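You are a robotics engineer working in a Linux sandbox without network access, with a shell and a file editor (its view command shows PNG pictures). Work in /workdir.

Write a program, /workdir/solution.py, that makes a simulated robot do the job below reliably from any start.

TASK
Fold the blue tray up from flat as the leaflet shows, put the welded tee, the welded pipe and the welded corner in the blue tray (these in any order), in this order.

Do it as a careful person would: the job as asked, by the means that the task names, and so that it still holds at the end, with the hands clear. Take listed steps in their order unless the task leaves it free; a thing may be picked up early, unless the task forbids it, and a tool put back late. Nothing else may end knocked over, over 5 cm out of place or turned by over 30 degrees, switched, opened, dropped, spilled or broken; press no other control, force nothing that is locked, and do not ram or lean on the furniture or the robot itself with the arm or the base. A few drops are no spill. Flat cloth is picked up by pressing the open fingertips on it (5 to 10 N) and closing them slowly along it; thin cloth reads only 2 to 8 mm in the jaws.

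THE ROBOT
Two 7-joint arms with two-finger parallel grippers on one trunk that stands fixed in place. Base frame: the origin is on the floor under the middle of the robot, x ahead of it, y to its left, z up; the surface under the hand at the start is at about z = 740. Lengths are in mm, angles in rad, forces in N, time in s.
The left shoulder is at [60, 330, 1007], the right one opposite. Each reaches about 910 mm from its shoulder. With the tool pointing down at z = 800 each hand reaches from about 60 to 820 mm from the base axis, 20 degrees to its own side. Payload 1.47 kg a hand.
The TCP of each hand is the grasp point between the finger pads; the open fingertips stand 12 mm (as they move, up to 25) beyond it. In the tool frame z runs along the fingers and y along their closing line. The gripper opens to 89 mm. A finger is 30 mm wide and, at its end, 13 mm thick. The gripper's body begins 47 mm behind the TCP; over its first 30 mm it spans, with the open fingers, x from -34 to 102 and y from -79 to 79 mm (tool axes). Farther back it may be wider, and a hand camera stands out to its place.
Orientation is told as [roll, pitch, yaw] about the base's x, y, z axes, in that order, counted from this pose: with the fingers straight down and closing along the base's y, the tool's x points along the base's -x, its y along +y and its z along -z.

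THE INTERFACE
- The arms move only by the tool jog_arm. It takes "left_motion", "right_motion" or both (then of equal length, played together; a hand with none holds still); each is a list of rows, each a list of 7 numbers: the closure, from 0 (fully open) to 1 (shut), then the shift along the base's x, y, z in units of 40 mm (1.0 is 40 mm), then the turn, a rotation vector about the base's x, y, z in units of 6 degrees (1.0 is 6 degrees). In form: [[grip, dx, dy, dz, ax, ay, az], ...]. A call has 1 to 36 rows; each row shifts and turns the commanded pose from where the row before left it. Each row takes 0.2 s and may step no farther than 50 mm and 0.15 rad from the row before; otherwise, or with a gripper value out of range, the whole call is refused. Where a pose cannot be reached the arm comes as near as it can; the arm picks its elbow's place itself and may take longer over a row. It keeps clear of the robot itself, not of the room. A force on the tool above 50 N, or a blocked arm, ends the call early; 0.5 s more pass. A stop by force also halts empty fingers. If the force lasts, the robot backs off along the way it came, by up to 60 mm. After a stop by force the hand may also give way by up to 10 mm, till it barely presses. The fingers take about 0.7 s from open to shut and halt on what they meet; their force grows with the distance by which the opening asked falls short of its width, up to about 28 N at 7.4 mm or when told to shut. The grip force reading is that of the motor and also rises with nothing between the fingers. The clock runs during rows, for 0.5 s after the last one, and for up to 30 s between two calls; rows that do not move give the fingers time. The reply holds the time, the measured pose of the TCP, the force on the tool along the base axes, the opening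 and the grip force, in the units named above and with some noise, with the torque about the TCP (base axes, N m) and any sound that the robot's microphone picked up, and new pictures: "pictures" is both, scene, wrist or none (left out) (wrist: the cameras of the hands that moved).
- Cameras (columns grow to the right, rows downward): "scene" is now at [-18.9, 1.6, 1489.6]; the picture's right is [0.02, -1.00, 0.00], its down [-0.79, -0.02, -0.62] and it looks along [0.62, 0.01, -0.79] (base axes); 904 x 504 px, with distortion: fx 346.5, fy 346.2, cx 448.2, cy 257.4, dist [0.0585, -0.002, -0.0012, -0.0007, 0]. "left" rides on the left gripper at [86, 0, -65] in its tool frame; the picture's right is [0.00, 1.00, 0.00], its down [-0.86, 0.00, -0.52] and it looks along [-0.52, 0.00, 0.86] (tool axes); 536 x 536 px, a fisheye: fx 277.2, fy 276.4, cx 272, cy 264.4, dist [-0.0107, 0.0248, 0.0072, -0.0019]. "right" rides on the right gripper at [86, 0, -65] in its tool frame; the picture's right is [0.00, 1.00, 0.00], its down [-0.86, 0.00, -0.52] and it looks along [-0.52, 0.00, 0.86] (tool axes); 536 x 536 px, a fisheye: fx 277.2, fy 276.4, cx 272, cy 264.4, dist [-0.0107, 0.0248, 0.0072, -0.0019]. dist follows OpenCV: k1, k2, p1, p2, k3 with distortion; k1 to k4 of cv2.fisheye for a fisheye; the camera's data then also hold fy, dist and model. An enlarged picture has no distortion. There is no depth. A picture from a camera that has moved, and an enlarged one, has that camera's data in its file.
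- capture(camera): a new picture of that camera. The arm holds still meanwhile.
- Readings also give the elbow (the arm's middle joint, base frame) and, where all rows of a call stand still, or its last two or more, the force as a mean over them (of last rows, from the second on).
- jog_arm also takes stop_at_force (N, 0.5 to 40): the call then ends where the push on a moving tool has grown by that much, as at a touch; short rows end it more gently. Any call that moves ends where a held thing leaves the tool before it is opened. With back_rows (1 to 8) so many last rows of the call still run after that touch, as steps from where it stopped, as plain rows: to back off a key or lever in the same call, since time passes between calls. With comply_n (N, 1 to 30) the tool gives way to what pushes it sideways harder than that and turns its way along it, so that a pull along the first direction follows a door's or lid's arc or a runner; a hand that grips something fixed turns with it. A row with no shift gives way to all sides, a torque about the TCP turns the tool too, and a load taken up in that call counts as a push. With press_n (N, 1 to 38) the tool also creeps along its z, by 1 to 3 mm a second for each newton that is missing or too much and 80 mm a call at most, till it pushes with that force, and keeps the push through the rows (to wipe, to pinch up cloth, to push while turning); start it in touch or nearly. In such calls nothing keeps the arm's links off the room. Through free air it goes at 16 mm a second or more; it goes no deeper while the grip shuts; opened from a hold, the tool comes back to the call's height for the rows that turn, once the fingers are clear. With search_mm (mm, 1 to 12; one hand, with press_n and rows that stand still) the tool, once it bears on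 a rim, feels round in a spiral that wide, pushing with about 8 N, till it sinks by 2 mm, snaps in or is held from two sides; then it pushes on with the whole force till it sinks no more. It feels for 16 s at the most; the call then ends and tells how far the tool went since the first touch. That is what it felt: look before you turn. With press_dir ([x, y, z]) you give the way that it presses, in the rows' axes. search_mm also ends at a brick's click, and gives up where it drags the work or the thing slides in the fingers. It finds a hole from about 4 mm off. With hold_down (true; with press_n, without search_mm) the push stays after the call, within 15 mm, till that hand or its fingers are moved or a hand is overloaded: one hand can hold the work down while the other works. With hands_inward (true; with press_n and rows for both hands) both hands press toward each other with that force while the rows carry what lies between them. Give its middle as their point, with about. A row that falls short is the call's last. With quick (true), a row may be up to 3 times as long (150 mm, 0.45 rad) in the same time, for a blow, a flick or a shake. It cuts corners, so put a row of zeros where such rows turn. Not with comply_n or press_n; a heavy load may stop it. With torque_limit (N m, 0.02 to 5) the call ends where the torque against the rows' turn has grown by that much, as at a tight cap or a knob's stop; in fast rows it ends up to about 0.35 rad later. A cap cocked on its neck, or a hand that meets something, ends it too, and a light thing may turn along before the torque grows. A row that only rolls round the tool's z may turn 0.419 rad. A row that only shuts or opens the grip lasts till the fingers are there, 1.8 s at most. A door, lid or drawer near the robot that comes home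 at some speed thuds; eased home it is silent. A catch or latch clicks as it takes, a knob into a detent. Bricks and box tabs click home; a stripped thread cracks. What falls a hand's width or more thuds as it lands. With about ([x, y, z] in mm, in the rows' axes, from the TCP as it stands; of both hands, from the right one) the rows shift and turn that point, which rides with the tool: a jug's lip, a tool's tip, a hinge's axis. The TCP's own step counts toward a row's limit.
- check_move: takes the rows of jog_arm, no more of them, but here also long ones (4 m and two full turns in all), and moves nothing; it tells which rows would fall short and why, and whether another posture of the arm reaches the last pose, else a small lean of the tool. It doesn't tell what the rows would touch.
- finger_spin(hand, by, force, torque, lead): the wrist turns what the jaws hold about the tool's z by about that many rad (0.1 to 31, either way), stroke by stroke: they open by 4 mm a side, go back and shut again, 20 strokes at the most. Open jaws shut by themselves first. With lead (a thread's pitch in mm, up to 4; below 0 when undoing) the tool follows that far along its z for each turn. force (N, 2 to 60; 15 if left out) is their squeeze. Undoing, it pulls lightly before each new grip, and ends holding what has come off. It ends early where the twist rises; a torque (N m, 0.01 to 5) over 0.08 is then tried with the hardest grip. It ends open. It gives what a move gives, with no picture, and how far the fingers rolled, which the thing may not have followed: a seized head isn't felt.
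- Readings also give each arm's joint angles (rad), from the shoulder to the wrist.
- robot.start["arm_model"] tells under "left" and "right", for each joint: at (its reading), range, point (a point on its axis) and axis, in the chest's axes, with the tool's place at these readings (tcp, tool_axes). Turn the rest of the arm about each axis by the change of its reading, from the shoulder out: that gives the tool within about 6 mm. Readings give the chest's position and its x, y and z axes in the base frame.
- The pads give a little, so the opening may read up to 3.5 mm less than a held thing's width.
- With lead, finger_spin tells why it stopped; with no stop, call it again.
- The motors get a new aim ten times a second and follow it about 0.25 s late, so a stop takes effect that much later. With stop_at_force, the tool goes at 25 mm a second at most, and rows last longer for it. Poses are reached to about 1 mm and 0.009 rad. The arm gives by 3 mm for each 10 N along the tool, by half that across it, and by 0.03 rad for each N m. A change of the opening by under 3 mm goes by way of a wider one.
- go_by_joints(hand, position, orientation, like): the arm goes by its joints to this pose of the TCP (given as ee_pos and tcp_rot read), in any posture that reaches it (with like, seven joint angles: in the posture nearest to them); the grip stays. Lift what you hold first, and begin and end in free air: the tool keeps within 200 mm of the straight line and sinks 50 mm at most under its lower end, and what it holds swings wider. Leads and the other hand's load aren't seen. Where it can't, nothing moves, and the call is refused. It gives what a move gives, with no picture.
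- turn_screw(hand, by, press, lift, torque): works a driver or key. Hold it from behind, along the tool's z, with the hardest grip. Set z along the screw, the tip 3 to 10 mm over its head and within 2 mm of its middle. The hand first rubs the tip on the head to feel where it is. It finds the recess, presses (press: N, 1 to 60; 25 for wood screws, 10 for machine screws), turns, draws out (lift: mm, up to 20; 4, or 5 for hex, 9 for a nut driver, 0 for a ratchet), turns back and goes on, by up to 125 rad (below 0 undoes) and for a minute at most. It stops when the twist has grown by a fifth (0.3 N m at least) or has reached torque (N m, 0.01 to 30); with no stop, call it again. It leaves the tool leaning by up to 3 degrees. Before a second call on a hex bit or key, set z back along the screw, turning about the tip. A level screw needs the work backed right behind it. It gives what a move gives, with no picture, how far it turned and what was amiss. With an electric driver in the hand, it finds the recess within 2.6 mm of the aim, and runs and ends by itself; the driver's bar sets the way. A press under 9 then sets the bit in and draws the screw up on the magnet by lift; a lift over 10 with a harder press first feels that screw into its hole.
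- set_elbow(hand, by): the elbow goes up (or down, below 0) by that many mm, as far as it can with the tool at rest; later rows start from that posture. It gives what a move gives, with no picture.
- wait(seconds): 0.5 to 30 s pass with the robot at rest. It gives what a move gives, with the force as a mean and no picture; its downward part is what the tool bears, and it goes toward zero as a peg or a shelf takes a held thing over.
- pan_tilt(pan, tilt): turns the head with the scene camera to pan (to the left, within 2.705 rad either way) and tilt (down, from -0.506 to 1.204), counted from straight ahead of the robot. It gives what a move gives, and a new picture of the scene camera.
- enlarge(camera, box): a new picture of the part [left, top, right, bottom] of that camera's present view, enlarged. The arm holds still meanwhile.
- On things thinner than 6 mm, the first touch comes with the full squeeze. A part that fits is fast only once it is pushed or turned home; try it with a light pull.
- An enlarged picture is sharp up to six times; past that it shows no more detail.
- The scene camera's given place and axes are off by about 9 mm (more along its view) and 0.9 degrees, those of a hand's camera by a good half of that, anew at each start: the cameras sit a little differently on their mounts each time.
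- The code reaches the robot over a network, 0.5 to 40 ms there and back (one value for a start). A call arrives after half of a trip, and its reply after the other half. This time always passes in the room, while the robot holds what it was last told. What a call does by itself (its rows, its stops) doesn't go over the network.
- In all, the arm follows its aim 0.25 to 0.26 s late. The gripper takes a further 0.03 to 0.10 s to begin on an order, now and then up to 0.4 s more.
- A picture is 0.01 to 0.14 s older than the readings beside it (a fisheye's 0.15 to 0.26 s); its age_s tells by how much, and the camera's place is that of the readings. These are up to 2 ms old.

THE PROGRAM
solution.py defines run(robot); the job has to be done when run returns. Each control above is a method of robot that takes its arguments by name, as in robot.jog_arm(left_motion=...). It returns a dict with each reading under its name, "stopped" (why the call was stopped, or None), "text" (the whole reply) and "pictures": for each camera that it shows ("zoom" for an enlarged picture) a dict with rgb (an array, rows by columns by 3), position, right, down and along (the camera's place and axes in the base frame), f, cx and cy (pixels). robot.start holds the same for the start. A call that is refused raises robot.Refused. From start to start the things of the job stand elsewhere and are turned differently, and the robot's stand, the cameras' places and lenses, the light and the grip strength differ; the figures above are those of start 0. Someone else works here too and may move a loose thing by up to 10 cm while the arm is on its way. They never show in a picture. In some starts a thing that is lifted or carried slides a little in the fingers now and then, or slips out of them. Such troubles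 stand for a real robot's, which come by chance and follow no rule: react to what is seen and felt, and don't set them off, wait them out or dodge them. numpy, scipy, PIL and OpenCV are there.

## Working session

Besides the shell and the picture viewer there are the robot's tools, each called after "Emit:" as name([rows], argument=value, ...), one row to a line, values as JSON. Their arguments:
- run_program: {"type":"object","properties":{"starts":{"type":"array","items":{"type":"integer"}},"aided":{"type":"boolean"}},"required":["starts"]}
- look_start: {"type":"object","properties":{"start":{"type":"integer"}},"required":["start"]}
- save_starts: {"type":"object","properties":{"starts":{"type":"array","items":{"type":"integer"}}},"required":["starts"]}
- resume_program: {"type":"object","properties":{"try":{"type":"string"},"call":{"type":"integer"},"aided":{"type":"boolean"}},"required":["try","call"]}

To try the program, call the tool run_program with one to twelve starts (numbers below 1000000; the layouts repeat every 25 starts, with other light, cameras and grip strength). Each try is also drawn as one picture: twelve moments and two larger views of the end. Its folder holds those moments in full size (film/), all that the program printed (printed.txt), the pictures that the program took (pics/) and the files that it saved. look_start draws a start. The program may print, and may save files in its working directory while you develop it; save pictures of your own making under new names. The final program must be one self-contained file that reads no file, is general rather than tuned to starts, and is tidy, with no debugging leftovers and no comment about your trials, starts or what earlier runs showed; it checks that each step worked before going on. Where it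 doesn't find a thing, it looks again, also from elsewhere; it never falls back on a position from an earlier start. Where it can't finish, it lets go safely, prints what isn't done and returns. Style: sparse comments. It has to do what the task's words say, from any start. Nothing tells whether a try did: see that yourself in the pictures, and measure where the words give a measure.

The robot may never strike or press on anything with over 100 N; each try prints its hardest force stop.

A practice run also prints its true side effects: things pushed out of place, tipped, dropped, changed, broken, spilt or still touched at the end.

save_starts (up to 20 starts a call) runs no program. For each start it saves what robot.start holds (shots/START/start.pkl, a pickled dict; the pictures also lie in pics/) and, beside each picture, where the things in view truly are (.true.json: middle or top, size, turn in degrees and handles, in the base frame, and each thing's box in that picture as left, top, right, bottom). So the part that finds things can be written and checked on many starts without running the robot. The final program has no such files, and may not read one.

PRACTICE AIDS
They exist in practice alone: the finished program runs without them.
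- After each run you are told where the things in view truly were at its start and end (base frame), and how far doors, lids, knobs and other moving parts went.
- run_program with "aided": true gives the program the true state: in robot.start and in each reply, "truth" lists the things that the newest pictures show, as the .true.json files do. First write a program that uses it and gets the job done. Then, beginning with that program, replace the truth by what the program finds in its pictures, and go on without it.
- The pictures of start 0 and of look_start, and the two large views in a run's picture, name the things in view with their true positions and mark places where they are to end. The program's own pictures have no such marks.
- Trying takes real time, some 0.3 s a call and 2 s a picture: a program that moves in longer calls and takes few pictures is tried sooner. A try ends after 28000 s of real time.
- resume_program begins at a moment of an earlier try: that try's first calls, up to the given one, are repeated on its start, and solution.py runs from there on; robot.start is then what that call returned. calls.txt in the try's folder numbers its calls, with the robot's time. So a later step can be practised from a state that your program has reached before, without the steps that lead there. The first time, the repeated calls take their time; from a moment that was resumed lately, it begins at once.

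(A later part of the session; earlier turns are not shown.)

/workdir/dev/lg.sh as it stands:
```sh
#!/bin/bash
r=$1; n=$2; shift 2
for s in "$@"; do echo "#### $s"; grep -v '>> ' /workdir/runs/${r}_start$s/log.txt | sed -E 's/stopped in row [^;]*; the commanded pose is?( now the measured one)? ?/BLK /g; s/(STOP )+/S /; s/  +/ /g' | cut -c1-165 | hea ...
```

Emit:
run_program(starts=[68,59,50,54,64,26,35,36], aided=true)

```text
start 68: the program ran to its end; ended at 1473 s after 944 calls; force stops 10, the hardest at 50 N; side effects: ws pipe on the floor; picture: runs/094_start68/film.png
truly, at the start (base frame, mm): blue tray middle [551.0, 49.0, 742.0], turned -149.0 degrees; welded tee middle [564.0, 349.0, 758.0], turned -109.0 degrees; blue tray inside top [554.0, 45.0, 744.0], turned -149.0 degrees; welded pipe middle [452.0, -275.0, 760.0], turned 109.0 degrees; welded corner middle [572.0, -144.0, 758.0], turned 118.0 degrees; blue tray left front ear middle [617.0, 201.0, 742.0], turned to 0.1 degrees (shut 90.0, open 0.0); blue tray front wall middle [501.0, 133.0, 742.0], turned to 0.6 degrees (shut 90.0, open 0.0); blue tray left wall top middle [701.0, 139.0, 744.0], turned to -0.0 degrees (shut 90.0, open 0.0); blue tray left inner wall middle [731.0, 157.0, 745.0], turned to -0.0 degrees (shut 90.0, open 0.0); blue tray left outer wall middle [671.0, 121.0, 743.0], turned to 1.6 degrees (shut 90.0, open 0.0); blue tray right back ear middle [486.0, -104.0, 742.0], turned to -0.0 degrees (shut 90.0, open 0.0); blue tray right inner wall middle [372.0, -59.0, 742.0], turned to -0.0 degrees (shut 90.0, open 0.0); blue tray right wall top middle [402.0, -41.0, 742.0], turned to -0.0 degrees (shut 90.0, open 0.0); blue tray right outer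 wall middle [431.0, -23.0, 742.0], turned to -0.0 degrees (shut 90.0, open 0.0); blue tray back wall middle [602.0, -35.0, 742.0], turned to -1.4 degrees (shut 90.0, open 0.0); blue tray right front ear middle [386.0, 62.0, 742.0], turned to 0.0 degrees (shut 90.0, open 0.0)
truly, at the end (base frame, mm): blue tray middle [405.0, -330.0, 743.0], turned -176.0 degrees; welded tee middle [601.0, 352.0, 758.0], turned -109.0 degrees; blue tray inside top [405.0, -334.0, 744.0], turned -176.0 degrees; welded corner middle [482.0, -462.0, 758.0], turned 54.0 degrees; blue tray back wall middle [411.0, -428.0, 743.0], turned to -0.3 degrees (shut 90.0, open 0.0); leaflet middle [614.0, -577.0, 873.0], turned -90.0 degrees; blue tray left back ear middle [546.0, -417.0, 747.0], turned to 4.8 degrees (shut 90.0, open 0.0); blue tray right back ear middle [277.0, -435.0, 742.0], turned to -0.3 degrees (shut 90.0, open 0.0); blue tray left outer wall middle [545.0, -320.0, 746.0], turned to 4.8 degrees (shut 90.0, open 0.0); blue tray left wall top middle [579.0, -318.0, 749.0], turned to -0.1 degrees (shut 90.0, open 0.0); blue tray right outer wall middle [265.0, -339.0, 741.0], turned to -0.8 degrees (shut 90.0, open 0.0); blue tray left inner wall middle [613.0, -316.0, 752.0], turned to -0.1 degrees (shut 90.0, open 0.0); blue tray front wall middle [398.0, -232.0, 742.0], turned to 0.2 degrees (shut 90.0, open 0.0); blue tray right wall top middle [230.0, -341.0, 740.0], turned to -0.5 degrees (shut 90.0, open 0.0); blue tray left front ear middle [533.0, -224.0, 743.0], turned to -0.1 degrees (shut 90.0, open 0.0); blue tray right inner wall middle [196.0, -344.0, 739.0], turned to -0.5 degrees (shut 90.0, open 0.0)
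truly, parts that move: blue tray left front ear turns from 90 (shut) to 0 (open) degrees: 0.1 at the start, -0.3 to 1.2 on the way, -0.1 at the end; blue tray front wall turns from 90 (shut) to 0 (open) degrees: 0.6 at the start, -4.3 to 4.4 on the way, 0.2 at the end; blue tray left wall top turns from 90 (shut) to 0 (open) degrees: -0 at the start, -0.6 to 0.1 on the way, -0.1 at the end; blue tray left inner wall turns from 90 (shut) to 0 (open) degrees: -0 at the start, -0.4 to 0.1 on the way, -0.1 at the end; blue tray left outer wall turns from 90 (shut) to 0 (open) degrees: 1.6 at the start, -5.3 to 7.4 on the way, 4.8 at the end; blue tray right back ear turns from 90 (shut) to 0 (open) degrees: -0 at the start, -0.6 to 2.2 on the way, -0.3 at the end; blue tray right inner wall turns from 90 (shut) to 0 (open) degrees: -0 at the start, -0.9 to 1.7 on the way, -0.5 at the end; blue tray right wall top turns from 90 (shut) to 0 (open) degrees: -0 at the start, -1.8 to 2 on the way, -0.5 at the end
Not done: folding the tray, the tee, the pipe, the corner (the blank could not be slid to a place to fold it).

start 59: the program ran to its end; ended at 2895 s after 1640 calls; force stops 0; side effects: none; picture: runs/094_start59/film.png
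truly, at the start (base frame, mm): blue tray middle [564.0, 167.0, 742.0], turned -134.0 degrees; welded tee middle [512.0, 396.0, 758.0], turned -21.0 degrees; blue tray inside top [566.0, 165.0, 744.0], turned -134.0 degrees; welded pipe middle [649.0, -130.0, 760.0], turned -80.0 degrees; welded corner middle [604.0, -58.0, 758.0], turned -148.0 degrees; blue tray left front ear middle [588.0, 332.0, 742.0], turned to -0.0 degrees (shut 90.0, open 0.0); blue tray left outer wall middle [661.0, 268.0, 744.0], turned to 2.7 degrees (shut 90.0, open 0.0); blue tray front wall middle [493.0, 236.0, 742.0], turned to 0.8 degrees (shut 90.0, open 0.0); blue tray left wall top middle [685.0, 293.0, 745.0], turned to -0.6 degrees (shut 90.0, open 0.0); blue tray right inner wall middle [418.0, 17.0, 742.0], turned to -0.0 degrees (shut 90.0, open 0.0); blue tray left inner wall middle [709.0, 318.0, 746.0], turned to -1.3 degrees (shut 90.0, open 0.0); blue tray right back ear middle [539.0, 3.0, 745.0], turned to -0.0 degrees (shut 90.0, open 0.0); blue tray right wall top middle [442.0, 42.0, 742.0], turned to -0.0 degrees (shut 90.0, open 0.0); blue tray right outer wall middle [466.0, 67.0, 742.0], turned to 0.1 degrees (shut 90.0, open 0.0); blue tray left back ear middle [727.0, 197.0, 745.0], turned to 1.0 degrees (shut 90.0, open 0.0); blue tray back wall middle [634.0, 99.0, 745.0], turned to 2.2 degrees (shut 90.0, open 0.0)
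truly, at the end (base frame, mm): blue tray middle [542.0, 289.0, 742.0], turned -177.0 degrees; welded tee middle [500.0, 437.0, 758.0], turned 3.0 degrees; blue tray inside top [543.0, 285.0, 743.0], turned -177.0 degrees; welded pipe middle [649.0, -130.0, 760.0], turned -80.0 degrees; welded corner middle [604.0, -58.0, 758.0], turned -148.0 degrees; blue tray right front ear middle [403.0, 379.0, 742.0], turned to 0.3 degrees (shut 90.0, open 0.0); blue tray front wall middle [537.0, 387.0, 742.0], turned to -0.2 degrees (shut 90.0, open 0.0); blue tray right outer wall middle [403.0, 282.0, 742.0], turned to 0.0 degrees (shut 90.0, open 0.0); blue tray right wall top middle [368.0, 280.0, 742.0], turned to 0.7 degrees (shut 90.0, open 0.0); blue tray right inner wall middle [334.0, 279.0, 742.0], turned to -0.1 degrees (shut 90.0, open 0.0); blue tray left front ear middle [672.0, 393.0, 742.0], turned to 0.0 degrees (shut 90.0, open 0.0); blue tray right back ear middle [413.0, 186.0, 742.0], turned to 0.4 degrees (shut 90.0, open 0.0); blue tray back wall middle [547.0, 191.0, 742.0], turned to 0.4 degrees (shut 90.0, open 0.0); blue tray left outer wall middle [682.0, 296.0, 742.0], turned to 1.3 degrees (shut 90.0, open 0.0); long apron middle [604.0, -751.0, 767.0], turned 0.0 degrees; blue tray left wall top middle [717.0, 298.0, 743.0], turned to 0.1 degrees (shut 90.0, open 0.0)
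truly, parts that move: blue tray left front ear turns from 90 (shut) to 0 (open) degrees: -0 at the start, -0 to 1.1 on the way, 0 at the end; blue tray left outer wall turns from 90 (shut) to 0 (open) degrees: 2.7 at the start, -0.5 to 2.9 on the way, 1.3 at the end; blue tray front wall turns from 90 (shut) to 0 (open) degrees: 0.8 at the start, -0.3 to 1.9 on the way, -0.2 at the end; blue tray left wall top turns from 90 (shut) to 0 (open) degrees: -0.6 at the start, -0.7 to 1.9 on the way, 0.1 at the end; blue tray right inner wall turns from 90 (shut) to 0 (open) degrees: -0 at the start, -0.2 to -0 on the way, -0.1 at the end; blue tray left inner wall turns from 90 (shut) to 0 (open) degrees: -1.3 at the start, -2.6 to 3 on the way, 0.1 at the end; blue tray right back ear turns from 90 (shut) to 0 (open) degrees: -0 at the start, -0.2 to 1.4 on the way, 0.4 at the end; blue tray right wall top turns from 90 (shut) to 0 (open) degrees: -0 at the start, -0.1 to 1.1 on the way, 0.7 at the end
Not done: folding the tray, the tee, the pipe, the corner (dev cap).

start 50: the program ran to its end; ended at 402 s after 241 calls; force stops 0; side effects: none; picture: runs/094_start50/film.png
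truly, at the start (base frame, mm): blue tray middle [618.0, -36.0, 743.0], turned 74.0 degrees; welded tee middle [564.0, 298.0, 758.0], turned 31.0 degrees; blue tray inside top [614.0, -35.0, 744.0], turned 74.0 degrees; welded pipe middle [548.0, -401.0, 760.0], turned -156.0 degrees; welded corner middle [609.0, -439.0, 758.0], turned -97.0 degrees; blue tray back wall middle [524.0, -9.0, 742.0], turned to 0.0 degrees (shut 90.0, open 0.0); blue tray left inner wall middle [561.0, -237.0, 744.0], turned to -0.0 degrees (shut 90.0, open 0.0); blue tray left back ear middle [488.0, -139.0, 743.0], turned to -0.0 degrees (shut 90.0, open 0.0); blue tray left wall top middle [571.0, -204.0, 744.0], turned to -0.0 degrees (shut 90.0, open 0.0); blue tray right back ear middle [562.0, 120.0, 742.0], turned to 0.4 degrees (shut 90.0, open 0.0); blue tray left outer wall middle [580.0, -171.0, 744.0], turned to -0.3 degrees (shut 90.0, open 0.0); blue tray right outer wall middle [656.0, 99.0, 742.0], turned to 0.2 degrees (shut 90.0, open 0.0); blue tray left front ear middle [675.0, -192.0, 744.0], turned to -0.0 degrees (shut 90.0, open 0.0); blue tray right wall top middle [666.0, 133.0, 742.0], turned to 0.0 degrees (shut 90.0, open 0.0)
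truly, at the end (base frame, mm): blue tray middle [646.0, -2.0, 743.0], turned 60.0 degrees; welded tee middle [564.0, 298.0, 758.0], turned 31.0 degrees; blue tray inside top [643.0, 0.0, 744.0], turned 60.0 degrees; welded pipe middle [548.0, -401.0, 760.0], turned -156.0 degrees; welded corner middle [609.0, -439.0, 758.0], turned -97.0 degrees; blue tray right front ear middle [798.0, 65.0, 743.0], turned to 1.5 degrees (shut 90.0, open 0.0); blue tray back wall middle [561.0, 47.0, 743.0], turned to 0.4 degrees (shut 90.0, open 0.0); blue tray right outer wall middle [717.0, 119.0, 742.0], turned to 0.3 degrees (shut 90.0, open 0.0); blue tray right back ear middle [631.0, 163.0, 742.0], turned to 1.1 degrees (shut 90.0, open 0.0); blue tray right wall top middle [734.0, 149.0, 742.0], turned to 0.0 degrees (shut 90.0, open 0.0); blue tray front wall middle [731.0, -52.0, 744.0], turned to 0.2 degrees (shut 90.0, open 0.0); leaflet middle [876.0, -112.0, 873.0], turned -96.0 degrees; blue tray right inner wall middle [752.0, 178.0, 742.0], turned to 0.0 degrees (shut 90.0, open 0.0); blue tray left back ear middle [495.0, -70.0, 744.0], turned to 0.2 degrees (shut 90.0, open 0.0); blue tray left outer wall middle [576.0, -123.0, 744.0], turned to -0.4 degrees (shut 90.0, open 0.0); blue tray left wall top middle [558.0, -153.0, 744.0], turned to -0.0 degrees (shut 90.0, open 0.0)
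truly, parts that move: blue tray back wall turns from 90 (shut) to 0 (open) degrees: 0 at the start, 0 to 0.9 on the way, 0.4 at the end; blue tray left inner wall turns from 90 (shut) to 0 (open) degrees: -0 at the start, -0 to -0 on the way, -0 at the end; blue tray left back ear turns from 90 (shut) to 0 (open) degrees: -0 at the start, -0 to 0.2 on the way, 0.2 at the end; blue tray left wall top turns from 90 (shut) to 0 (open) degrees: -0 at the start, -0 to -0 on the way, -0 at the end; blue tray right back ear turns from 90 (shut) to 0 (open) degrees: 0.4 at the start, 0.4 to 1.2 on the way, 1.1 at the end; blue tray left outer wall turns from 90 (shut) to 0 (open) degrees: -0.3 at the start, -0.5 to 0.1 on the way, -0.4 at the end; blue tray right outer wall turns from 90 (shut) to 0 (open) degrees: 0.2 at the start, 0.2 to 0.5 on the way, 0.3 at the end; blue tray left front ear turns from 90 (shut) to 0 (open) degrees: -0 at the start, -0 to -0 on the way, -0 at the end

start 54: the program ran to its end; ended at 2008 s after 877 calls; force stops 8, the hardest at 50 N; side effects: none; picture: runs/094_start54/film.png
truly, at the start (base frame, mm): blue tray middle [575.0, 10.0, 743.0], turned 139.0 degrees; welded tee middle [548.0, 291.0, 758.0], turned 26.0 degrees; blue tray inside top [573.0, 7.0, 744.0], turned 139.0 degrees; welded pipe middle [502.0, -254.0, 760.0], turned 11.0 degrees; welded corner middle [681.0, -272.0, 758.0], turned -160.0 degrees; blue tray right front ear middle [537.0, 172.0, 745.0], turned to -0.1 degrees (shut 90.0, open 0.0); blue tray right wall top middle [443.0, 125.0, 743.0], turned to -0.1 degrees (shut 90.0, open 0.0); blue tray right outer wall middle [470.0, 102.0, 743.0], turned to -0.2 degrees (shut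 90.0, open 0.0); blue tray front wall middle [640.0, 84.0, 745.0], turned to -0.2 degrees (shut 90.0, open 0.0); blue tray right inner wall middle [417.0, 148.0, 743.0], turned to 0.1 degrees (shut 90.0, open 0.0); blue tray right back ear middle [410.0, 26.0, 742.0], turned to 0.1 degrees (shut 90.0, open 0.0); blue tray back wall middle [511.0, -64.0, 742.0], turned to 1.4 degrees (shut 90.0, open 0.0); blue tray left front ear middle [740.0, -5.0, 746.0], turned to 1.4 degrees (shut 90.0, open 0.0); blue tray left back ear middle [613.0, -151.0, 742.0], turned to 0.5 degrees (shut 90.0, open 0.0); leaflet middle [867.0, 2.0, 874.0], turned -85.0 degrees; blue tray left outer wall middle [681.0, -82.0, 744.0], turned to 1.3 degrees (shut 90.0, open 0.0)
truly, at the end (base frame, mm): blue tray middle [577.0, 149.0, 743.0], turned 140.0 degrees; welded tee middle [474.0, 420.0, 758.0], turned 39.0 degrees; blue tray inside top [574.0, 146.0, 744.0], turned 140.0 degrees; welded pipe middle [502.0, -254.0, 760.0], turned 11.0 degrees; welded corner middle [681.0, -272.0, 758.0], turned -160.0 degrees; blue tray right front ear middle [535.0, 309.0, 744.0], turned to -0.2 degrees (shut 90.0, open 0.0); blue tray right inner wall middle [416.0, 282.0, 743.0], turned to 0.1 degrees (shut 90.0, open 0.0); blue tray right wall top middle [442.0, 260.0, 743.0], turned to -0.0 degrees (shut 90.0, open 0.0); blue tray right outer wall middle [469.0, 238.0, 743.0], turned to -0.1 degrees (shut 90.0, open 0.0); long apron middle [554.0, -701.0, 767.0], turned 0.0 degrees; long apron middle [554.0, -747.0, 767.0], turned 0.0 degrees; blue tray right back ear middle [411.0, 160.0, 742.0], turned to 0.2 degrees (shut 90.0, open 0.0); blue tray front wall middle [639.0, 225.0, 744.0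], turned to -0.3 degrees (shut 90.0, open 0.0); long rib middle [554.0, -793.0, 767.0], turned 0.0 degrees
truly, parts that move: blue tray right front ear turns from 90 (shut) to 0 (open) degrees: -0.1 at the start, -0.5 to 3.1 on the way, -0.2 at the end; blue tray right wall top turns from 90 (shut) to 0 (open) degrees: -0.1 at the start, -0.4 to 2 on the way, -0 at the end; blue tray right outer wall turns from 90 (shut) to 0 (open) degrees: -0.2 at the start, -0.9 to 1.2 on the way, -0.1 at the end; blue tray front wall turns from 90 (shut) to 0 (open) degrees: -0.2 at the start, -1.1 to 2 on the way, -0.3 at the end; blue tray right inner wall turns from 90 (shut) to 0 (open) degrees: 0.1 at the start, -0.3 to 0.4 on the way, 0.1 at the end; blue tray right back ear turns from 90 (shut) to 0 (open) degrees: 0.1 at the start, -0.2 to 1.2 on the way, 0.2 at the end; blue tray back wall turns from 90 (shut) to 0 (open) degrees: 1.4 at the start, 0.4 to 2.2 on the way, 0.7 at the end; blue tray left front ear turns from 90 (shut) to 0 (open) degrees: 1.4 at the start, -3.4 to 1.8 on the way, -1.8 at the end
Not done: folding the tray, the tee, the pipe, the corner (the blank stays caught under the leaflet).

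start 64: the program ran to its end; ended at 1027 s after 523 calls; force stops 0; side effects: none; picture: runs/094_start64/film.png
truly, at the start (base frame, mm): blue tray middle [591.0, 7.0, 741.0], turned 75.0 degrees; welded tee middle [459.0, 378.0, 758.0], turned -90.0 degrees; blue tray inside top [588.0, 8.0, 743.0], turned 75.0 degrees; welded pipe middle [583.0, -272.0, 760.0], turned -132.0 degrees; welded corner middle [602.0, -341.0, 758.0], turned -141.0 degrees; blue tray left back ear middle [463.0, -98.0, 741.0], turned to 0.0 degrees (shut 90.0, open 0.0); blue tray left inner wall middle [537.0, -195.0, 741.0], turned to 0.0 degrees (shut 90.0, open 0.0); blue tray left wall top middle [546.0, -162.0, 741.0], turned to 0.0 degrees (shut 90.0, open 0.0); blue tray left outer wall middle [555.0, -128.0, 741.0], turned to 0.0 degrees (shut 90.0, open 0.0); blue tray back wall middle [497.0, 32.0, 741.0], turned to 0.0 degrees (shut 90.0, open 0.0); blue tray right back ear middle [533.0, 162.0, 741.0], turned to 0.0 degrees (shut 90.0, open 0.0); blue tray left front ear middle [650.0, -148.0, 741.0], turned to 0.0 degrees (shut 90.0, open 0.0); blue tray right outer wall middle [628.0, 142.0, 741.0], turned to 0.0 degrees (shut 90.0, open 0.0); blue tray right wall top middle [637.0, 176.0, 741.0], turned to 0.0 degrees (shut 90.0, open 0.0); blue tray front wall middle [686.0, -18.0, 741.0], turned to 0.0 degrees (shut 90.0, open 0.0); blue tray right inner wall middle [645.0, 209.0, 741.0], turned to 0.0 degrees (shut 90.0, open 0.0)
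truly, at the end (base frame, mm): blue tray middle [475.0, 42.0, 741.0], turned 88.0 degrees; welded tee middle [477.0, 97.0, 761.0], turned -92.0 degrees; blue tray inside top [471.0, 42.0, 743.0], turned 88.0 degrees; welded pipe middle [475.0, 44.0, 763.0], turned -62.0 degrees; welded corner middle [475.0, -14.0, 761.0], turned -92.0 degrees; blue tray right wall top middle [477.0, 147.0, 804.0], turned to 91.6 degrees (shut 90.0, open 0.0); blue tray right outer wall middle [477.0, 150.0, 773.0], turned to 89.6 degrees (shut 90.0, open 0.0); blue tray right back ear middle [440.0, 148.0, 772.0], turned to 89.6 degrees (shut 90.0, open 0.0); blue tray right inner wall middle [477.0, 143.0, 773.0], turned to 87.8 degrees (shut 90.0, open 0.0); blue tray right front ear middle [515.0, 146.0, 773.0], turned to 89.6 degrees (shut 90.0, open 0.0); long apron middle [604.0, -751.0, 767.0], turned 0.0 degrees; long apron middle [604.0, -797.0, 767.0], turned 0.0 degrees; blue tray left wall top middle [472.0, -63.0, 805.0], turned to 84.6 degrees (shut 90.0, open 0.0)
truly, parts that move: blue tray left back ear turns from 90 (shut) to 0 (open) degrees: 0 at the start, -2 to 150.9 on the way, 89.6 at the end; blue tray left inner wall turns from 90 (shut) to 0 (open) degrees: 0 at the start, 0 to 134.7 on the way, 94.7 at the end; blue tray left wall top turns from 90 (shut) to 0 (open) degrees: 0 at the start, -0.2 to 85.5 on the way, 84.6 at the end; blue tray left outer wall turns from 90 (shut) to 0 (open) degrees: 0 at the start, -0.1 to 90.5 on the way, 89.6 at the end; blue tray back wall turns from 90 (shut) to 0 (open) degrees: 0 at the start, -0.4 to 136 on the way, 89.2 at the end; blue tray right back ear turns from 90 (shut) to 0 (open) degrees: 0 at the start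, -2 to 151.5 on the way, 89.6 at the end; blue tray left front ear turns from 90 (shut) to 0 (open) degrees: 0 at the start, -6.7 to 154.3 on the way, 89.6 at the end; blue tray right outer wall turns from 90 (shut) to 0 (open) degrees: 0 at the start, -0.2 to 90.5 on the way, 89.6 at the end
   inside pipe/None(477 45 190) corner/None(476 -16 269) tee/0(478 98 -1)

start 26: the program ran to its end; ended at 992 s after 506 calls; force stops 0; side effects: none; picture: runs/094_start26/film.png
truly, at the start (base frame, mm): blue tray middle [490.0, -21.0, 741.0], turned 111.0 degrees; welded tee middle [536.0, 366.0, 758.0], turned -142.0 degrees; blue tray inside top [486.0, -22.0, 743.0], turned 111.0 degrees; welded pipe middle [636.0, -309.0, 760.0], turned 87.0 degrees; welded corner middle [560.0, -297.0, 758.0], turned 6.0 degrees; blue tray left back ear middle [448.0, -181.0, 741.0], turned to 0.0 degrees (shut 90.0, open 0.0); blue tray right outer wall middle [439.0, 110.0, 741.0], turned to 0.0 degrees (shut 90.0, open 0.0); blue tray right wall top middle [427.0, 142.0, 741.0], turned to 0.0 degrees (shut 90.0, open 0.0); blue tray right inner wall middle [414.0, 174.0, 741.0], turned to 0.0 degrees (shut 90.0, open 0.0); blue tray right front ear middle [531.0, 140.0, 741.0], turned to 0.0 degrees (shut 90.0, open 0.0); blue tray right back ear middle [351.0, 70.0, 741.0], turned to 0.0 degrees (shut 90.0, open 0.0); blue tray left outer wall middle [540.0, -151.0, 741.0], turned to 0.0 degrees (shut 90.0, open 0.0); blue tray left wall top middle [553.0, -184.0, 741.0], turned to 0.0 degrees (shut 90.0, open 0.0); blue tray back wall middle [398.0, -56.0, 741.0], turned to 0.0 degrees (shut 90.0, open 0.0); blue tray left inner wall middle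 [565.0, -216.0, 741.0], turned to 0.0 degrees (shut 90.0, open 0.0); blue tray front wall middle [581.0, 15.0, 741.0], turned to 0.0 degrees (shut 90.0, open 0.0)
truly, at the end (base frame, mm): blue tray middle [495.0, 42.0, 741.0], turned 90.0 degrees; welded tee middle [497.0, 97.0, 761.0], turned -90.0 degrees; blue tray inside top [491.0, 42.0, 743.0], turned 90.0 degrees; welded pipe middle [498.0, 44.0, 763.0], turned 8.0 degrees; welded corner middle [498.0, -14.0, 761.0], turned 90.0 degrees; blue tray right wall top middle [495.0, 147.0, 805.0], turned to 76.3 degrees (shut 90.0, open 0.0); blue tray right back ear middle [458.0, 147.0, 772.0], turned to 89.6 degrees (shut 90.0, open 0.0); blue tray right outer wall middle [495.0, 150.0, 773.0], turned to 89.7 degrees (shut 90.0, open 0.0); blue tray right inner wall middle [495.0, 143.0, 775.0], turned to 102.9 degrees (shut 90.0, open 0.0); blue tray right front ear middle [533.0, 147.0, 773.0], turned to 89.6 degrees (shut 90.0, open 0.0); long apron middle [554.0, -801.0, 767.0], turned 0.0 degrees; blue tray left wall top middle [496.0, -63.0, 805.0], turned to 84.3 degrees (shut 90.0, open 0.0)
truly, parts that move: blue tray left back ear turns from 90 (shut) to 0 (open) degrees: 0 at the start, -1.8 to 155.9 on the way, 89.6 at the end; blue tray right outer wall turns from 90 (shut) to 0 (open) degrees: 0 at the start, -0.1 to 90.5 on the way, 89.7 at the end; blue tray right wall top turns from 90 (shut) to 0 (open) degrees: 0 at the start, -0.2 to 80.2 on the way, 76.3 at the end; blue tray right inner wall turns from 90 (shut) to 0 (open) degrees: 0 at the start, 0 to 127.6 on the way, 102.9 at the end; blue tray right front ear turns from 90 (shut) to 0 (open) degrees: 0 at the start, -4.8 to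 155.3 on the way, 89.6 at the end; blue tray right back ear turns from 90 (shut) to 0 (open) degrees: 0 at the start, -1.8 to 152.6 on the way, 89.6 at the end; blue tray left outer wall turns from 90 (shut) to 0 (open) degrees: 0 at the start, -0.1 to 90.5 on the way, 89.6 at the end; blue tray left wall top turns from 90 (shut) to 0 (open) degrees: 0 at the start, -0.2 to 85.4 on the way, 84.3 at the end
   inside pipe/None(502 43 51) corner/None(501 -18 452) tee/0(501 97 182)

start 35: the program ran to its end; ended at 1116 s after 561 calls; force stops 0; side effects: none; picture: runs/094_start35/film.png
truly, at the start (base frame, mm): blue tray middle [578.0, 138.0, 741.0], turned -104.0 degrees; welded tee middle [518.0, 382.0, 758.0], turned -28.0 degrees; blue tray inside top [582.0, 137.0, 743.0], turned -104.0 degrees; welded pipe middle [634.0, -127.0, 760.0], turned -81.0 degrees; welded corner middle [664.0, -217.0, 758.0], turned -113.0 degrees; blue tray right inner wall middle [526.0, -64.0, 741.0], turned to 0.0 degrees (shut 90.0, open 0.0); blue tray front wall middle [483.0, 163.0, 741.0], turned to 0.0 degrees (shut 90.0, open 0.0); blue tray right wall top middle [534.0, -31.0, 741.0], turned to 0.0 degrees (shut 90.0, open 0.0); blue tray left front ear middle [518.0, 293.0, 741.0], turned to 0.0 degrees (shut 90.0, open 0.0); blue tray right front ear middle [451.0, 32.0, 741.0], turned to 0.0 degrees (shut 90.0, open 0.0); blue tray right outer wall middle [543.0, 3.0, 741.0], turned to 0.0 degrees (shut 90.0, open 0.0); blue tray left outer wall middle [613.0, 274.0, 741.0], turned to 0.0 degrees (shut 90.0, open 0.0); blue tray left wall top middle [622.0, 308.0, 741.0], turned to 0.0 degrees (shut 90.0, open 0.0); blue tray right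 back ear middle [638.0, -17.0, 741.0], turned to 0.0 degrees (shut 90.0, open 0.0); blue tray left inner wall middle [630.0, 341.0, 741.0], turned to 0.0 degrees (shut 90.0, open 0.0); blue tray back wall middle [673.0, 114.0, 741.0], turned to 0.0 degrees (shut 90.0, open 0.0)
truly, at the end (base frame, mm): blue tray middle [470.0, 43.0, 741.0], turned -90.0 degrees; welded tee middle [471.0, 96.0, 761.0], turned -90.0 degrees; blue tray inside top [474.0, 43.0, 743.0], turned -90.0 degrees; welded pipe middle [470.0, 44.0, 763.0], turned -178.0 degrees; welded corner middle [470.0, -13.0, 761.0], turned -180.0 degrees; blue tray left wall top middle [470.0, 148.0, 805.0], turned to 79.2 degrees (shut 90.0, open 0.0); blue tray left outer wall middle [470.0, 151.0, 773.0], turned to 89.6 degrees (shut 90.0, open 0.0); blue tray left front ear middle [430.0, 148.0, 774.0], turned to 89.6 degrees (shut 90.0, open 0.0); blue tray left inner wall middle [470.0, 144.0, 775.0], turned to 100.0 degrees (shut 90.0, open 0.0); blue tray left back ear middle [508.0, 148.0, 773.0], turned to 89.6 degrees (shut 90.0, open 0.0); long apron middle [604.0, -751.0, 767.0], turned 0.0 degrees; long apron middle [604.0, -797.0, 767.0], turned 0.0 degrees; blue tray right wall top middle [471.0, -63.0, 805.0], turned to 85.6 degrees (shut 90.0, open 0.0)
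truly, parts that move: blue tray right inner wall turns from 90 (shut) to 0 (open) degrees: 0 at the start, 0 to 130.8 on the way, 93.8 at the end; blue tray front wall turns from 90 (shut) to 0 (open) degrees: 0 at the start, -0.4 to 131.4 on the way, 84.7 at the end; blue tray right wall top turns from 90 (shut) to 0 (open) degrees: 0 at the start, -0.2 to 86.7 on the way, 85.6 at the end; blue tray left front ear turns from 90 (shut) to 0 (open) degrees: 0 at the start, -0.1 to 151.1 on the way, 89.6 at the end; blue tray right front ear turns from 90 (shut) to 0 (open) degrees: 0 at the start, 0 to 158.3 on the way, 89.5 at the end; blue tray right outer wall turns from 90 (shut) to 0 (open) degrees: 0 at the start, -0.1 to 90.6 on the way, 89.5 at the end; blue tray left outer wall turns from 90 (shut) to 0 (open) degrees: 0 at the start, -0.1 to 90.5 on the way, 89.6 at the end; blue tray left wall top turns from 90 (shut) to 0 (open) degrees: 0 at the start, -0.1 to 83.1 on the way, 79.2 at the end
   inside corner/None(472 -15 182) pipe/None(470 46 35) tee/0(471 98 0)

start 36: the program ran to its end; ended at 1007 s after 512 calls; force stops 0; side effects: none; picture: runs/094_start36/film.png
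truly, at the start (base frame, mm): blue tray middle [574.0, 167.0, 741.0], turned 61.0 degrees; welded tee middle [449.0, 366.0, 758.0], turned 39.0 degrees; blue tray inside top [571.0, 169.0, 743.0], turned 61.0 degrees; welded pipe middle [635.0, -192.0, 760.0], turned -94.0 degrees; welded corner middle [433.0, -64.0, 758.0], turned 144.0 degrees; blue tray left inner wall middle [474.0, -16.0, 741.0], turned to 0.0 degrees (shut 90.0, open 0.0); blue tray left wall top middle [490.0, 14.0, 741.0], turned to 0.0 degrees (shut 90.0, open 0.0); blue tray left outer wall middle [507.0, 45.0, 741.0], turned to 0.0 degrees (shut 90.0, open 0.0); blue tray left front ear middle [594.0, 3.0, 741.0], turned to 0.0 degrees (shut 90.0, open 0.0); blue tray back wall middle [488.0, 215.0, 741.0], turned to 0.0 degrees (shut 90.0, open 0.0); blue tray left back ear middle [425.0, 96.0, 741.0], turned to 0.0 degrees (shut 90.0, open 0.0); blue tray right back ear middle [554.0, 332.0, 741.0], turned to 0.0 degrees (shut 90.0, open 0.0); blue tray right outer wall middle [642.0, 290.0, 741.0], turned to 0.0 degrees (shut 90.0, open 0.0); blue tray front wall middle [660.0, 120.0, 741.0], turned to 0.0 degrees (shut 90.0, open 0.0); blue tray right wall top middle [659.0, 321.0, 741.0], turned to 0.0 degrees (shut 90.0, open 0.0)
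truly, at the end (base frame, mm): blue tray middle [475.0, 40.0, 741.0], turned 90.0 degrees; welded tee middle [476.0, 94.0, 761.0], turned 90.0 degrees; blue tray inside top [471.0, 40.0, 743.0], turned 90.0 degrees; welded pipe middle [477.0, 40.0, 763.0], turned -23.0 degrees; welded corner middle [478.0, -17.0, 761.0], turned 179.0 degrees; long apron middle [604.0, -651.0, 767.0], turned 0.0 degrees; long apron middle [604.0, -697.0, 767.0], turned 0.0 degrees; blue tray right wall top middle [476.0, 145.0, 805.0], turned to 81.4 degrees (shut 90.0, open 0.0); blue tray right outer wall middle [476.0, 148.0, 773.0], turned to 89.6 degrees (shut 90.0, open 0.0); blue tray right back ear middle [437.0, 145.0, 774.0], turned to 89.5 degrees (shut 90.0, open 0.0); blue tray right inner wall middle [476.0, 141.0, 774.0], turned to 97.9 degrees (shut 90.0, open 0.0); blue tray right front ear middle [515.0, 145.0, 774.0], turned to 89.5 degrees (shut 90.0, open 0.0); long rib middle [604.0, -743.0, 767.0], turned 0.0 degrees; long rib middle [604.0, -789.0, 767.0], turned 0.0 degrees; blue tray left wall top middle [475.0, -66.0, 805.0], turned to 84.6 degrees (shut 90.0, open 0.0)
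truly, parts that move: blue tray left inner wall turns from 90 (shut) to 0 (open) degrees: 0 at the start, 0 to 134.1 on the way, 94.7 at the end; blue tray left wall top turns from 90 (shut) to 0 (open) degrees: 0 at the start, -0.1 to 85.7 on the way, 84.6 at the end; blue tray left outer wall turns from 90 (shut) to 0 (open) degrees: 0 at the start, -0.1 to 91 on the way, 89.5 at the end; blue tray left front ear turns from 90 (shut) to 0 (open) degrees: 0 at the start, -3.9 to 155.6 on the way, 89.5 at the end; blue tray back wall turns from 90 (shut) to 0 (open) degrees: 0 at the start, -0.5 to 135.6 on the way, 85 at the end; blue tray left back ear turns from 90 (shut) to 0 (open) degrees: 0 at the start, -1.6 to 155.5 on the way, 89.5 at the end; blue tray right back ear turns from 90 (shut) to 0 (open) degrees: 0 at the start, -1.6 to 151.5 on the way, 89.5 at the end; blue tray right outer wall turns from 90 (shut) to 0 (open) degrees: 0 at the start, -0.1 to 90.4 on the way, 89.6 at the end
   inside pipe/None(478 41 69) corner/None(479 -19 180) tee/0(477 96 180)
```

```bash
cd /workdir; dev/lg.sh 094 30 50; dev/lg.sh 094 46 54 | cut -c1-140
```

```text
#### 50
== 10 t=11 n 36 T 614 -28 -16 L 748 -88 -1 w:18@106 e:23@160 | true T 618 -36 -16
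 45 t=83 H [-107 -61 -1] [18 -5 38] dy18 F [-11 135 12] [-12 0 5] T 619 -30 -19 L 758 -100 0 w:18@113 e:25@163 
 51 t=90 H [-140 -74 -19] [10 2 18] dy19 F [-16 134 9] [-1 0 -1] T 625 -24 -20 L 763 -95 -2 w:16@114 e:22@162 end
== 72 t=115 n 32 T 623 -15 -20 L 759 -87 -3 w:16@111 e:22@160 | true T 627 -23 -20
BLK BLK 106 t=185 H [-96 -69 2] [15 -1 34] dy20 F [-13 139 15] [-2 0 0] T 632 -14 -24 L 769 -95 -4 w:15@115 e:23@161 
 130 t=233 H [-116 -73 1] [20 -5 35] dy22 F [-11 141 14] [-14 1 8] T 627 -14 -25 L 767 -98 -3 w:16@116 e:25@161 end
== 151 t=258 n 30 T 627 -3 -25 L 763 -88 -5 w:15@115 e:24@161 | true T 630 -12 -25
BLK 184 t=329 H [-95 -72 0] [20 -4 37] dy23 F [-11 145 14] [-9 -1 6] T 634 -6 -28 L 772 -98 -5 w:15@118 e:25@162 
 196 t=343 H [-124 -77 -7] [13 0 31] dy23 F [-11 145 14] [-7 0 6] T 634 -5 -28 L 772 -98 -5 w:15@119 e:25@163 end
== 218 t=371 n 28 T 635 1 -28 L 772 -90 -6 w:13@117 e:23@160 | true T 637 -7 -28
 > 222 right hand out of reach, approached as far as the arm can: row 16 (row 16: the arm would meet the other arm; short by 10.0 mm and 0.0 rad)
tug: out of reach
 !! hand gap 3 at 226
 File "solution.py", line 197, in move
 return self.both({hand: way}, **how)
 ~~~~~~~~~^^^^^^^^^^^^^^^^^^^^
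 File "solution.py", line 1661, in _both2
 if worst<3: raise RuntimeError('hands would meet')
 ^^^^^^^^^^^^^^^^^^^^^^^^^^^^^^^^^^^^^^
RuntimeError: hands would meet

#### 54
== 11 t=14 n 13 T 564 -8 52 L 764 -24 10 e:1@5 i:11@-83 | true T 575 -6 54
 31 t=52 H [-35 25 -12] [ 2 -2 10] dy1 F [-18 -55 14] [-3 0 3] T 574 9 54 L 776 -11 14 e:1@14 i:8@-74 end
== 52 t=77 n 6 T 572 3 58 L 785 -18 20 i:2@-56 | true T 584 9 59
S 73 t=120 H [-22 48 -1] [-2 -2 5] dy-2 F [-11 -17 15] [0 0 1] T 579 21 60 L 793 -7 20 e:1@45 i:7@-43 end
== 94 t=142 n 9 T 570 37 58 L 789 -2 19 i:5@-35 | true T 580 49 58
== 113 t=194 n 5 T 586 69 51 L 808 -30 12 i:3@-1 | true T 601 81 51
== 132 t=245 n 12 T 598 107 48 L 816 -37 10 e:2@124 i:7@33 | true T 609 117 49
 > 136 right hand out of reach, approached as far as the arm can: row 14 (row 14: the arm would meet the other arm; short by 11.0 mm and 0.0
tug: out of reach
== 149 t=287 n 10 T 598 116 47 L 820 -59 9 e:1@149 i:6@61 | true T 610 126 48
== 168 t=342 n 10 T 561 135 52 L 805 -59 13 e:0@188 i:6@101 | true T 575 143 52
== 187 t=395 n 6 T 569 168 50 L 811 -62 11 i:4@128 | true T 584 171 50
 > 191 right hand out of reach, approached as far as the arm can: row 15 (row 15: the arm would meet the other arm; short by 29.0 mm and 0.0
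tug: out of reach
 !! hand gap 11 at 193
== 204 t=436 n 7 T 584 150 48 L 817 -83 9 e:1@210 i:6@123 | true T 595 156 49
== 223 t=490 n 5 T 553 155 50 L 800 -75 12 i:3@128 | true T 569 154 51
== 242 t=541 n 6 T 579 166 49 L 816 -70 10 i:5@128 | true T 594 169 49
 > 246 right hand out of reach, approached as far as the arm can: row 15 (row 15: the arm would meet the other arm; short by 37.0 mm and 0.0
tug: out of reach
 !! hand gap 10 at 248
== 259 t=582 n 7 T 587 154 48 L 817 -82 9 e:1@210 i:6@123 | true T 598 160 48
== 278 t=636 n 4 T 552 153 51 L 801 -75 12 i:3@130 | true T 569 151 52
== 297 t=690 n 6 T 580 166 48 L 816 -68 10 i:6@125 | true T 594 170 49
 > 301 right hand out of reach, approached as far as the arm can: row 15 (row 15: the arm would meet the other arm; short by 40.0 mm and 0.0
 > 301 the right wrist leant on something, up to 6 N
tug: out of reach
 !! hand gap 7 at 303
== 315 t=731 n 7 T 587 153 48 L 819 -82 9 e:0@210 i:6@123 | true T 597 159 48
== 334 t=784 n 4 T 549 157 50 L 796 -73 12 i:3@130 | true T 565 155 51
== 353 t=839 n 6 T 588 161 47 L 820 -80 8 i:5@128 | true T 602 164 48
 > 357 right hand out of reach, approached as far as the arm can: row 15 (row 15: the arm would meet the other arm; short by 39.0 mm and 0.0
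tug: out of reach
 !! hand gap 8 at 359
== 370 t=888 n 10 T 590 156 47 L 819 -81 9 e:3@209 i:8@123 | true T 601 162 48
== 389 t=940 n 4 T 556 151 50 L 806 -80 12 i:2@131 | true T 573 147 51
== 408 t=997 n 3 T 569 167 49 L 812 -69 10 i:2@129 | true T 586 165 50
 > 412 left hand out of reach, approached as far as the arm can: row 9 (row 9: joint 2, 7 at its end (1 is at the shoulder); short by 14.0 m
tug: out of reach
== 425 t=1040 n 7 T 581 146 49 L 816 -85 10 e:1@210 i:6@123 | true T 591 152 49
== 444 t=1098 n 3 T 554 148 51 L 806 -82 12 i:1@132 | true T 571 143 52
== 463 t=1155 n 3 T 561 156 49 L 806 -80 11 i:1@132 | true T 578 150 50
 > 467 left hand out of reach, approached as far as the arm can: row 9 (row 9: joint 2, 7 at its end (1 is at the shoulder); short by 7.0 mm
tug: out of reach
== 480 t=1202 n 8 T 568 131 50 L 810 -93 12 e:2@210 i:7@123 | true T 578 137 51
== 499 t=1261 n 3 T 553 150 51 L 805 -81 12 i:1@132 | true T 572 144 52
```

```bash
cd /workdir; dev/lg.sh 094 50 68 | cut -c1-150; dev/lg.sh 094 60 59 | cut -c1-150
```

```text
#### 68
== 11 t=14 n 45 T 546 53 -59 L 719 -117 7 e:48@162 o:35@201 s:40@207 i:48@208 | true T 551 49 -59
 56 t=87 H [-39 74 0] [16 -3 26] dy11 F [ -4 140 12] [-17 0 11] T 556 49 -61 
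 62 t=95 H [-47 87 0] [18 -4 28] dy14 F [-11 151 12] [-16 1 9] T 556 49 -61 L 729 -127 8 e:48@161 o:38@200 s:43@206 i:56@208 end
== 83 t=118 n 48 T 557 58 -62 L 726 -121 6 e:49@161 o:38@200 s:43@206 i:55@208 | true T 562 54 -62
 126 t=188 H [-37 77 0] [16 -3 27] dy11 F [-12 149 13] [-15 2 9] T 570 59 -65 L 736 -128 7 e:51@160 o:43@199 s:48@205 i:69@207 
 134 t=198 H [-46 93 0] [20 -5 28] dy15 F [-13 150 13] [-17 1 9] T 569 59 -65 L 736 -129 7 e:50@161 o:42@200 s:47@206 i:65@207 end
== 154 t=220 n 50 T 567 64 -65 L 731 -125 6 e:51@161 o:42@200 s:48@205 i:67@207 | true T 572 60 -66
 198 t=290 H [-37 77 1] [20 -4 22] dy11 F [-11 151 12] [-19 1 8] T 580 63 -68 L 743 -135 8 e:54@161 o:49@200 s:55@205 i:84@207 
 203 t=298 H [-40 95 0] [16 -5 24] dy13 F [-12 150 13] [-18 1 11] T 582 66 -69 L 743 -133 7 e:53@159 o:48@199 s:54@204 i:87@206 end
== 223 t=320 n 58 T 580 70 -69 L 739 -130 6 e:55@159 o:49@199 s:55@204 i:87@207 | true T 585 67 -69
 253 t=374 H [-19 49 1] [15 -6 24] dy5 F [ -3 141 14] [-9 1 7] T 591 68 -71 end
== 274 t=398 n 65 T 588 71 -71 L 744 -133 7 w:0@119 e:56@158 o:53@198 s:59@203 i:105@206 | true T 593 70 -71
 319 t=470 H [-39 87 0] [18 -3 32] dy10 F [-13 147 13] [-15 5 9] T 602 75 -73 L 758 -136 8 e:57@158 o:55@199 s:62@203 i:119@206 
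 325 t=478 H [-49 103 1] [15 -6 23] dy12 F [-13 147 13] [-15 4 8] T 603 75 -73 L 758 -136 8 w:0@120 e:58@158 o:56@198 s:63@203 i:120@206 end
== 345 t=501 n 71 T 604 79 -74 L 754 -135 7 w:1@122 e:59@157 o:58@198 s:64@202 i:122@206 | true T 608 79 -75
== 364 t=553 n 56 T 574 7 -78 L 711 -243 5 w:6@162 e:64@185 o:13@210 | true T 581 -13 -81
== 383 t=607 n 69 T 621 -153 -91 L 698 -416 -9 w:5@147 e:63@169 o:63@205 s:69@210 i:69@210 | true T 626 -170 86
tug: the slots are not to be seen
== 404 t=655 n None T 625 -245 67 | true T 621 -252 69
431 509.9 -256.7 75.5 W 3 2 E+ 1 5 E- -3 6 F+ 4 -3 -1 F- 7 -2 -0 | 520.0 -268.0 79.0 W 0 0 E+ 0 -0 E- -0 4 F+ 0 -1 -1 F- 5 -0 -0
 parts tee/0(559 349 -19) corner/0(1093 -268 297) front 359 None
 pick left tee/0(563 349 -19) yaw 71 lean 0 w 6
 width 6.0
 to tee/0(600 350 -19)
463 425.0 -293.7 86.8 W 3 1 E+ 1 -1 E- 2 4 F+ 1 2 17 F- 8 -5 -0 | 436.0 -307.0 89.0 W 0 0 E+ 0 -0 E- -0 4 F+ -1 -1 -1 F- 5 -0 -0
 parts tee/0(595 350 -19) pipe/None(952 -288 395) front 358 None
S carry: BLK 
S 502 391.8 -317.1 -88.0 W 1 2 E+ 104 96 E- 11 18 F+ 8 -9 5 F- 14 -3 -12 | 405.0 -330.0 -86.0 W -0 0 E+ 5 -0 E- -0 -0 F+ 5 -0 -0 F- -1 -1 -1
 parts tee/0(595 350 -21) front 358 None
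547 391.3 -315.1 -88.4 W 1 1 E+ 105 96 E- 7 20 F+ 7 -5 3 F- -1 -3 22 | 404.0 -328.0 -87.0 W -0 0 E+ 5 -0 E- -0 -0 F+ 5 -0 -0 F- -1 -1 -0
 parts tee/0(595 350 -19) pipe/0(931 -288 162) corner/0(328 -100 -68) front 358 None
 pick right corner/225(256 -80 109) yaw -71 lean -0 w 36
shift_part: no corner between the fingers
578 391.1 -317.1 -87.9 W 1 2 E+ 105 93 E- 9 21 F+ 6 -5 3 F- 12 -4 -2 | 405.0 -330.0 -86.0 W -0 1 E+ 5 -0 E- -0 -0 F+ 5 -0 -0 F- -1 -1 -1
 parts tee/0(596 350 160) front 358 None
S carry: BLK 
626 391.5 -317.1 -88.0 W 1 1 E+ 105 112 E- 11 19 F+ 7 -5 3 F- 14 -2 -12 | 405.0 -330.0 -86.0 W 0 0 E+ 4 -0 E- -0 0 F+ 5 -0 -0 F- -1 -1 -1
 parts tee/0(595 350 -19) front 358 None
S carry: BLK 
667 391.1 -317.0 -87.9 W 1 2 E+ 105 91 E- 13 19 F+ 7 -6 3 F- 15 -4 -12 | 405.0 -330.0 -86.0 W 0 1 E+ 4 -0 E- -0 0 F+ 5 -0 -0 F- -1 -1 -1
 parts tee/0(595 350 -19) front 358 None
714 391.4 -315.8 -88.2 W 0 1 E+ 105 107 E- 11 19 F+ 7 -5 2 F- 14 -2 -13 | 405.0 -328.0 -86.0 W 0 1 E+ 5 -0 E- -0 -0 F+ 5 -0 -0 F- -1 -0 -1
 parts tee/0(595 350 -21) front 358 None
S carry: BLK 
761 391.3 -317.3 -87.7 W 1 2 E+ 105 103 E- 15 0 F+ 8 -3 -0 F- 11 -3 -5 | 405.0 -330.0 -86.0 W -0 0 E+ 4 -0 E- -0 -0 F+ 4 -0 -0 F- -1 -1 -1
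 parts tee/0(595 350 -21) front 358 None
806 391.1 -314.2 -88.7 W 1 3 E+ 104 133 E- 10 18 F+ 8 -8 5 F- -1 -1 20 | 404.0 -327.0 -87.0 W -0 1 E+ 5 -0 E- -0 -0 F+ 6 -0 -0 F- -0 -0 -1
 parts tee/0(595 350 -19) front 358 None
S carry: BLK 
S 853 391.5 -317.3 -87.8 W 2 4 E+ 105 153 E- 14 20 F+ 8 -8 3 F- 17 -4 -13 | 405.0 -330.0 -86.0 W 0 0 E+ 4 -0 E- -0 -0 F+ 5 -0 -0 F- -1 -1 -1
#### 59
== 10 t=12 n 28 T 559 171 -44 L 748 106 5 e:18@97 i:39@192 | true T 564 167 -44
 32 t=56 H [-29 35 -11] [ 2 0 12] dy-2 F [ -1 140 15] [-3 1 4] T 577 169 -44 end
== 53 t=79 n 29 T 577 173 -42 L 757 113 3 e:21@96 i:36@192 | true T 582 168 -42
 91 t=154 H [-8 2 1] [33 15 25] dy0 F [ -8 127 16] [-28 -10 17] T 581 157 -44 
 131 t=310 H [-7 2 1] [34 16 24] dy1 F [ -8 124 16] [-27 -12 16] T 569 144 -49 
 175 t=472 H [-8 3 1] [32 16 26] dy1 F [-10 123 15] [-31 -13 16] T 558 132 -53 
 185 t=513 H [-8 3 1] [32 16 24] dy1 F [ -9 122 15] [-31 -13 15] T 555 130 -54 end
== 206 t=539 n 22 T 551 136 -53 L 760 75 5 i:33@165 | true T 556 130 -53
== 225 t=594 n 22 T 540 184 -54 L 747 119 4 i:33@164 | true T 548 173 -54
 255 t=648 H [-7 55 1] [15 0 24] dy6 F [ -2 138 14] [-10 -2 5] T 555 177 -57 end
== 277 t=674 n 25 T 554 187 -57 L 759 110 4 e:1@73 i:40@175 | true T 559 179 -57
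 307 t=730 H [-7 48 2] [16 -1 26] dy6 F [ -3 139 13] [-7 -2 3] T 565 183 -61 end
== 328 t=754 n 24 T 565 192 -61 L 769 101 4 e:1@74 i:45@174 | true T 568 186 -61
BLK BLK 369 t=825 H [1 2 1] [26 5 19] dy0 F [ -4 135 13] [-21 -3 12] T 570 184 -64 
 401 t=978 H [1 2 1] [34 6 24] dy2 F [ -7 131 12] [-29 -7 15] T 554 182 -68 
 421 t=1130 H [0 2 1] [34 5 22] dy1 F [ -7 131 12] [-29 -7 16] T 546 184 -69 
 429 t=1186 H [0 2 1] [34 5 24] dy1 F [ -7 130 12] [-30 -7 16] T 544 184 -70 end
== 450 t=1210 n 19 T 546 193 -69 L 784 85 6 i:22@170 | true T 547 188 -70
== 469 t=1264 n 19 T 517 229 -71 L 750 114 5 i:24@170 | true T 518 224 -71
BLK BLK BLK 508 t=1334 H [4 3 2] [11 1 10] dy2 F [ -3 138 12] [-10 0 3] T 535 226 -73 
BLK BLK BLK BLK BLK BLK BLK BLK BLK BLK BLK BLK 624 t=1486 H [0 3 1] [23 0 20] dy1 F [ -3 139 13] [-21 -2 12] T 537 227 -75 
BLK BLK BLK BLK BLK BLK BLK BLK BLK BLK BLK BLK 738 t=1637 H [-3 2 1] [22 1 19] dy1 F [ -1 140 17] [-17 -1 13] T 538 228 -76 
BLK BLK BLK BLK BLK 787 t=1701 H [-3 3 1] [29 0 22] dy2 F [ -1 140 17] [-22 -1 16] T 538 229 -77 end
== 808 t=1725 n 21 T 537 229 -76 L 768 92 8 i:34@170 | true T 536 228 -76
BLK BLK 844 t=1796 H [-2 2 1] [26 1 19] dy2 F [ -2 138 15] [-16 0 11] T 550 233 -78 
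BLK BLK BLK BLK BLK BLK BLK BLK BLK BLK BLK BLK BLK BLK 959 t=1948 H [-2 3 1] [20 2 17] dy1 F [ -1 139 16] [-15 1 11] T 551 225 -77 
BLK BLK BLK BLK BLK BLK BLK BLK BLK BLK BLK BLK BLK BLK 1073 t=2099 H [-1 3 1] [2 0 2] dy2 F [ -1 140 16] [-6 -1 3] T 552 219 -77 
BLK BLK BLK BLK BLK BLK 1123 t=2165 H [1 3 1] [2 1 3] dy2 F [ -1 141 17] [-4 -1 1] T 552 217 -77 end
== 1143 t=2189 n 21 T 553 216 -76 L 788 79 11 i:38@170 | true T 553 215 -76
== 1162 t=2250 n 21 T 529 266 -82 L 749 106 5 i:37@169 | true T 529 268 -82
BLK BLK 1201 t=2321 H [-4 2 1] [27 -1 21] dy1 F [ -2 140 15] [-18 1 13] T 541 269 -82 
BLK BLK BLK BLK BLK BLK BLK BLK BLK BLK BLK BLK BLK 1316 t=2473 H [-4 2 1] [21 -2 22] dy1 F [ 0 141 16] [-13 1 9] T 543 265 -82 
BLK BLK BLK BLK BLK BLK BLK BLK BLK BLK BLK BLK BLK 1432 t=2625 H [-4 3 1] [16 0 16] dy1 F [ 0 142 16] [-11 1 8] T 543 264 -82 
BLK BLK BLK BLK BLK 1481 t=2689 H [-8 2 1] [20 3 11] dy-0 F [ -1 143 16] [-15 3 11] T 542 263 -80 end
== 1501 t=2714 n 22 T 549 265 -80 L 774 106 9 i:44@171 | true T 550 266 -81
BLK BLK 1537 t=2785 H [-9 27 0] [ 0 -3 20] dy2 F [ 0 141 11] [-5 0 2] T 564 272 -80 
 1543 t=2792 H [-14 51 -13] [ 0 -4 26] dy3 F [ 0 141 11] [-7 1 5] T 565 272 -81 end
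== 1564 t=2819 n 23 T 568 273 -80 L 796 117 12 i:51@170 | true T 569 274 -80
== 1583 t=2878 n 23 T 542 288 -87 L 750 107 5 i:50@170 | true T 542 289 -87
Not done: folding the tray, the tee, the pipe, the corner (dev cap).
```

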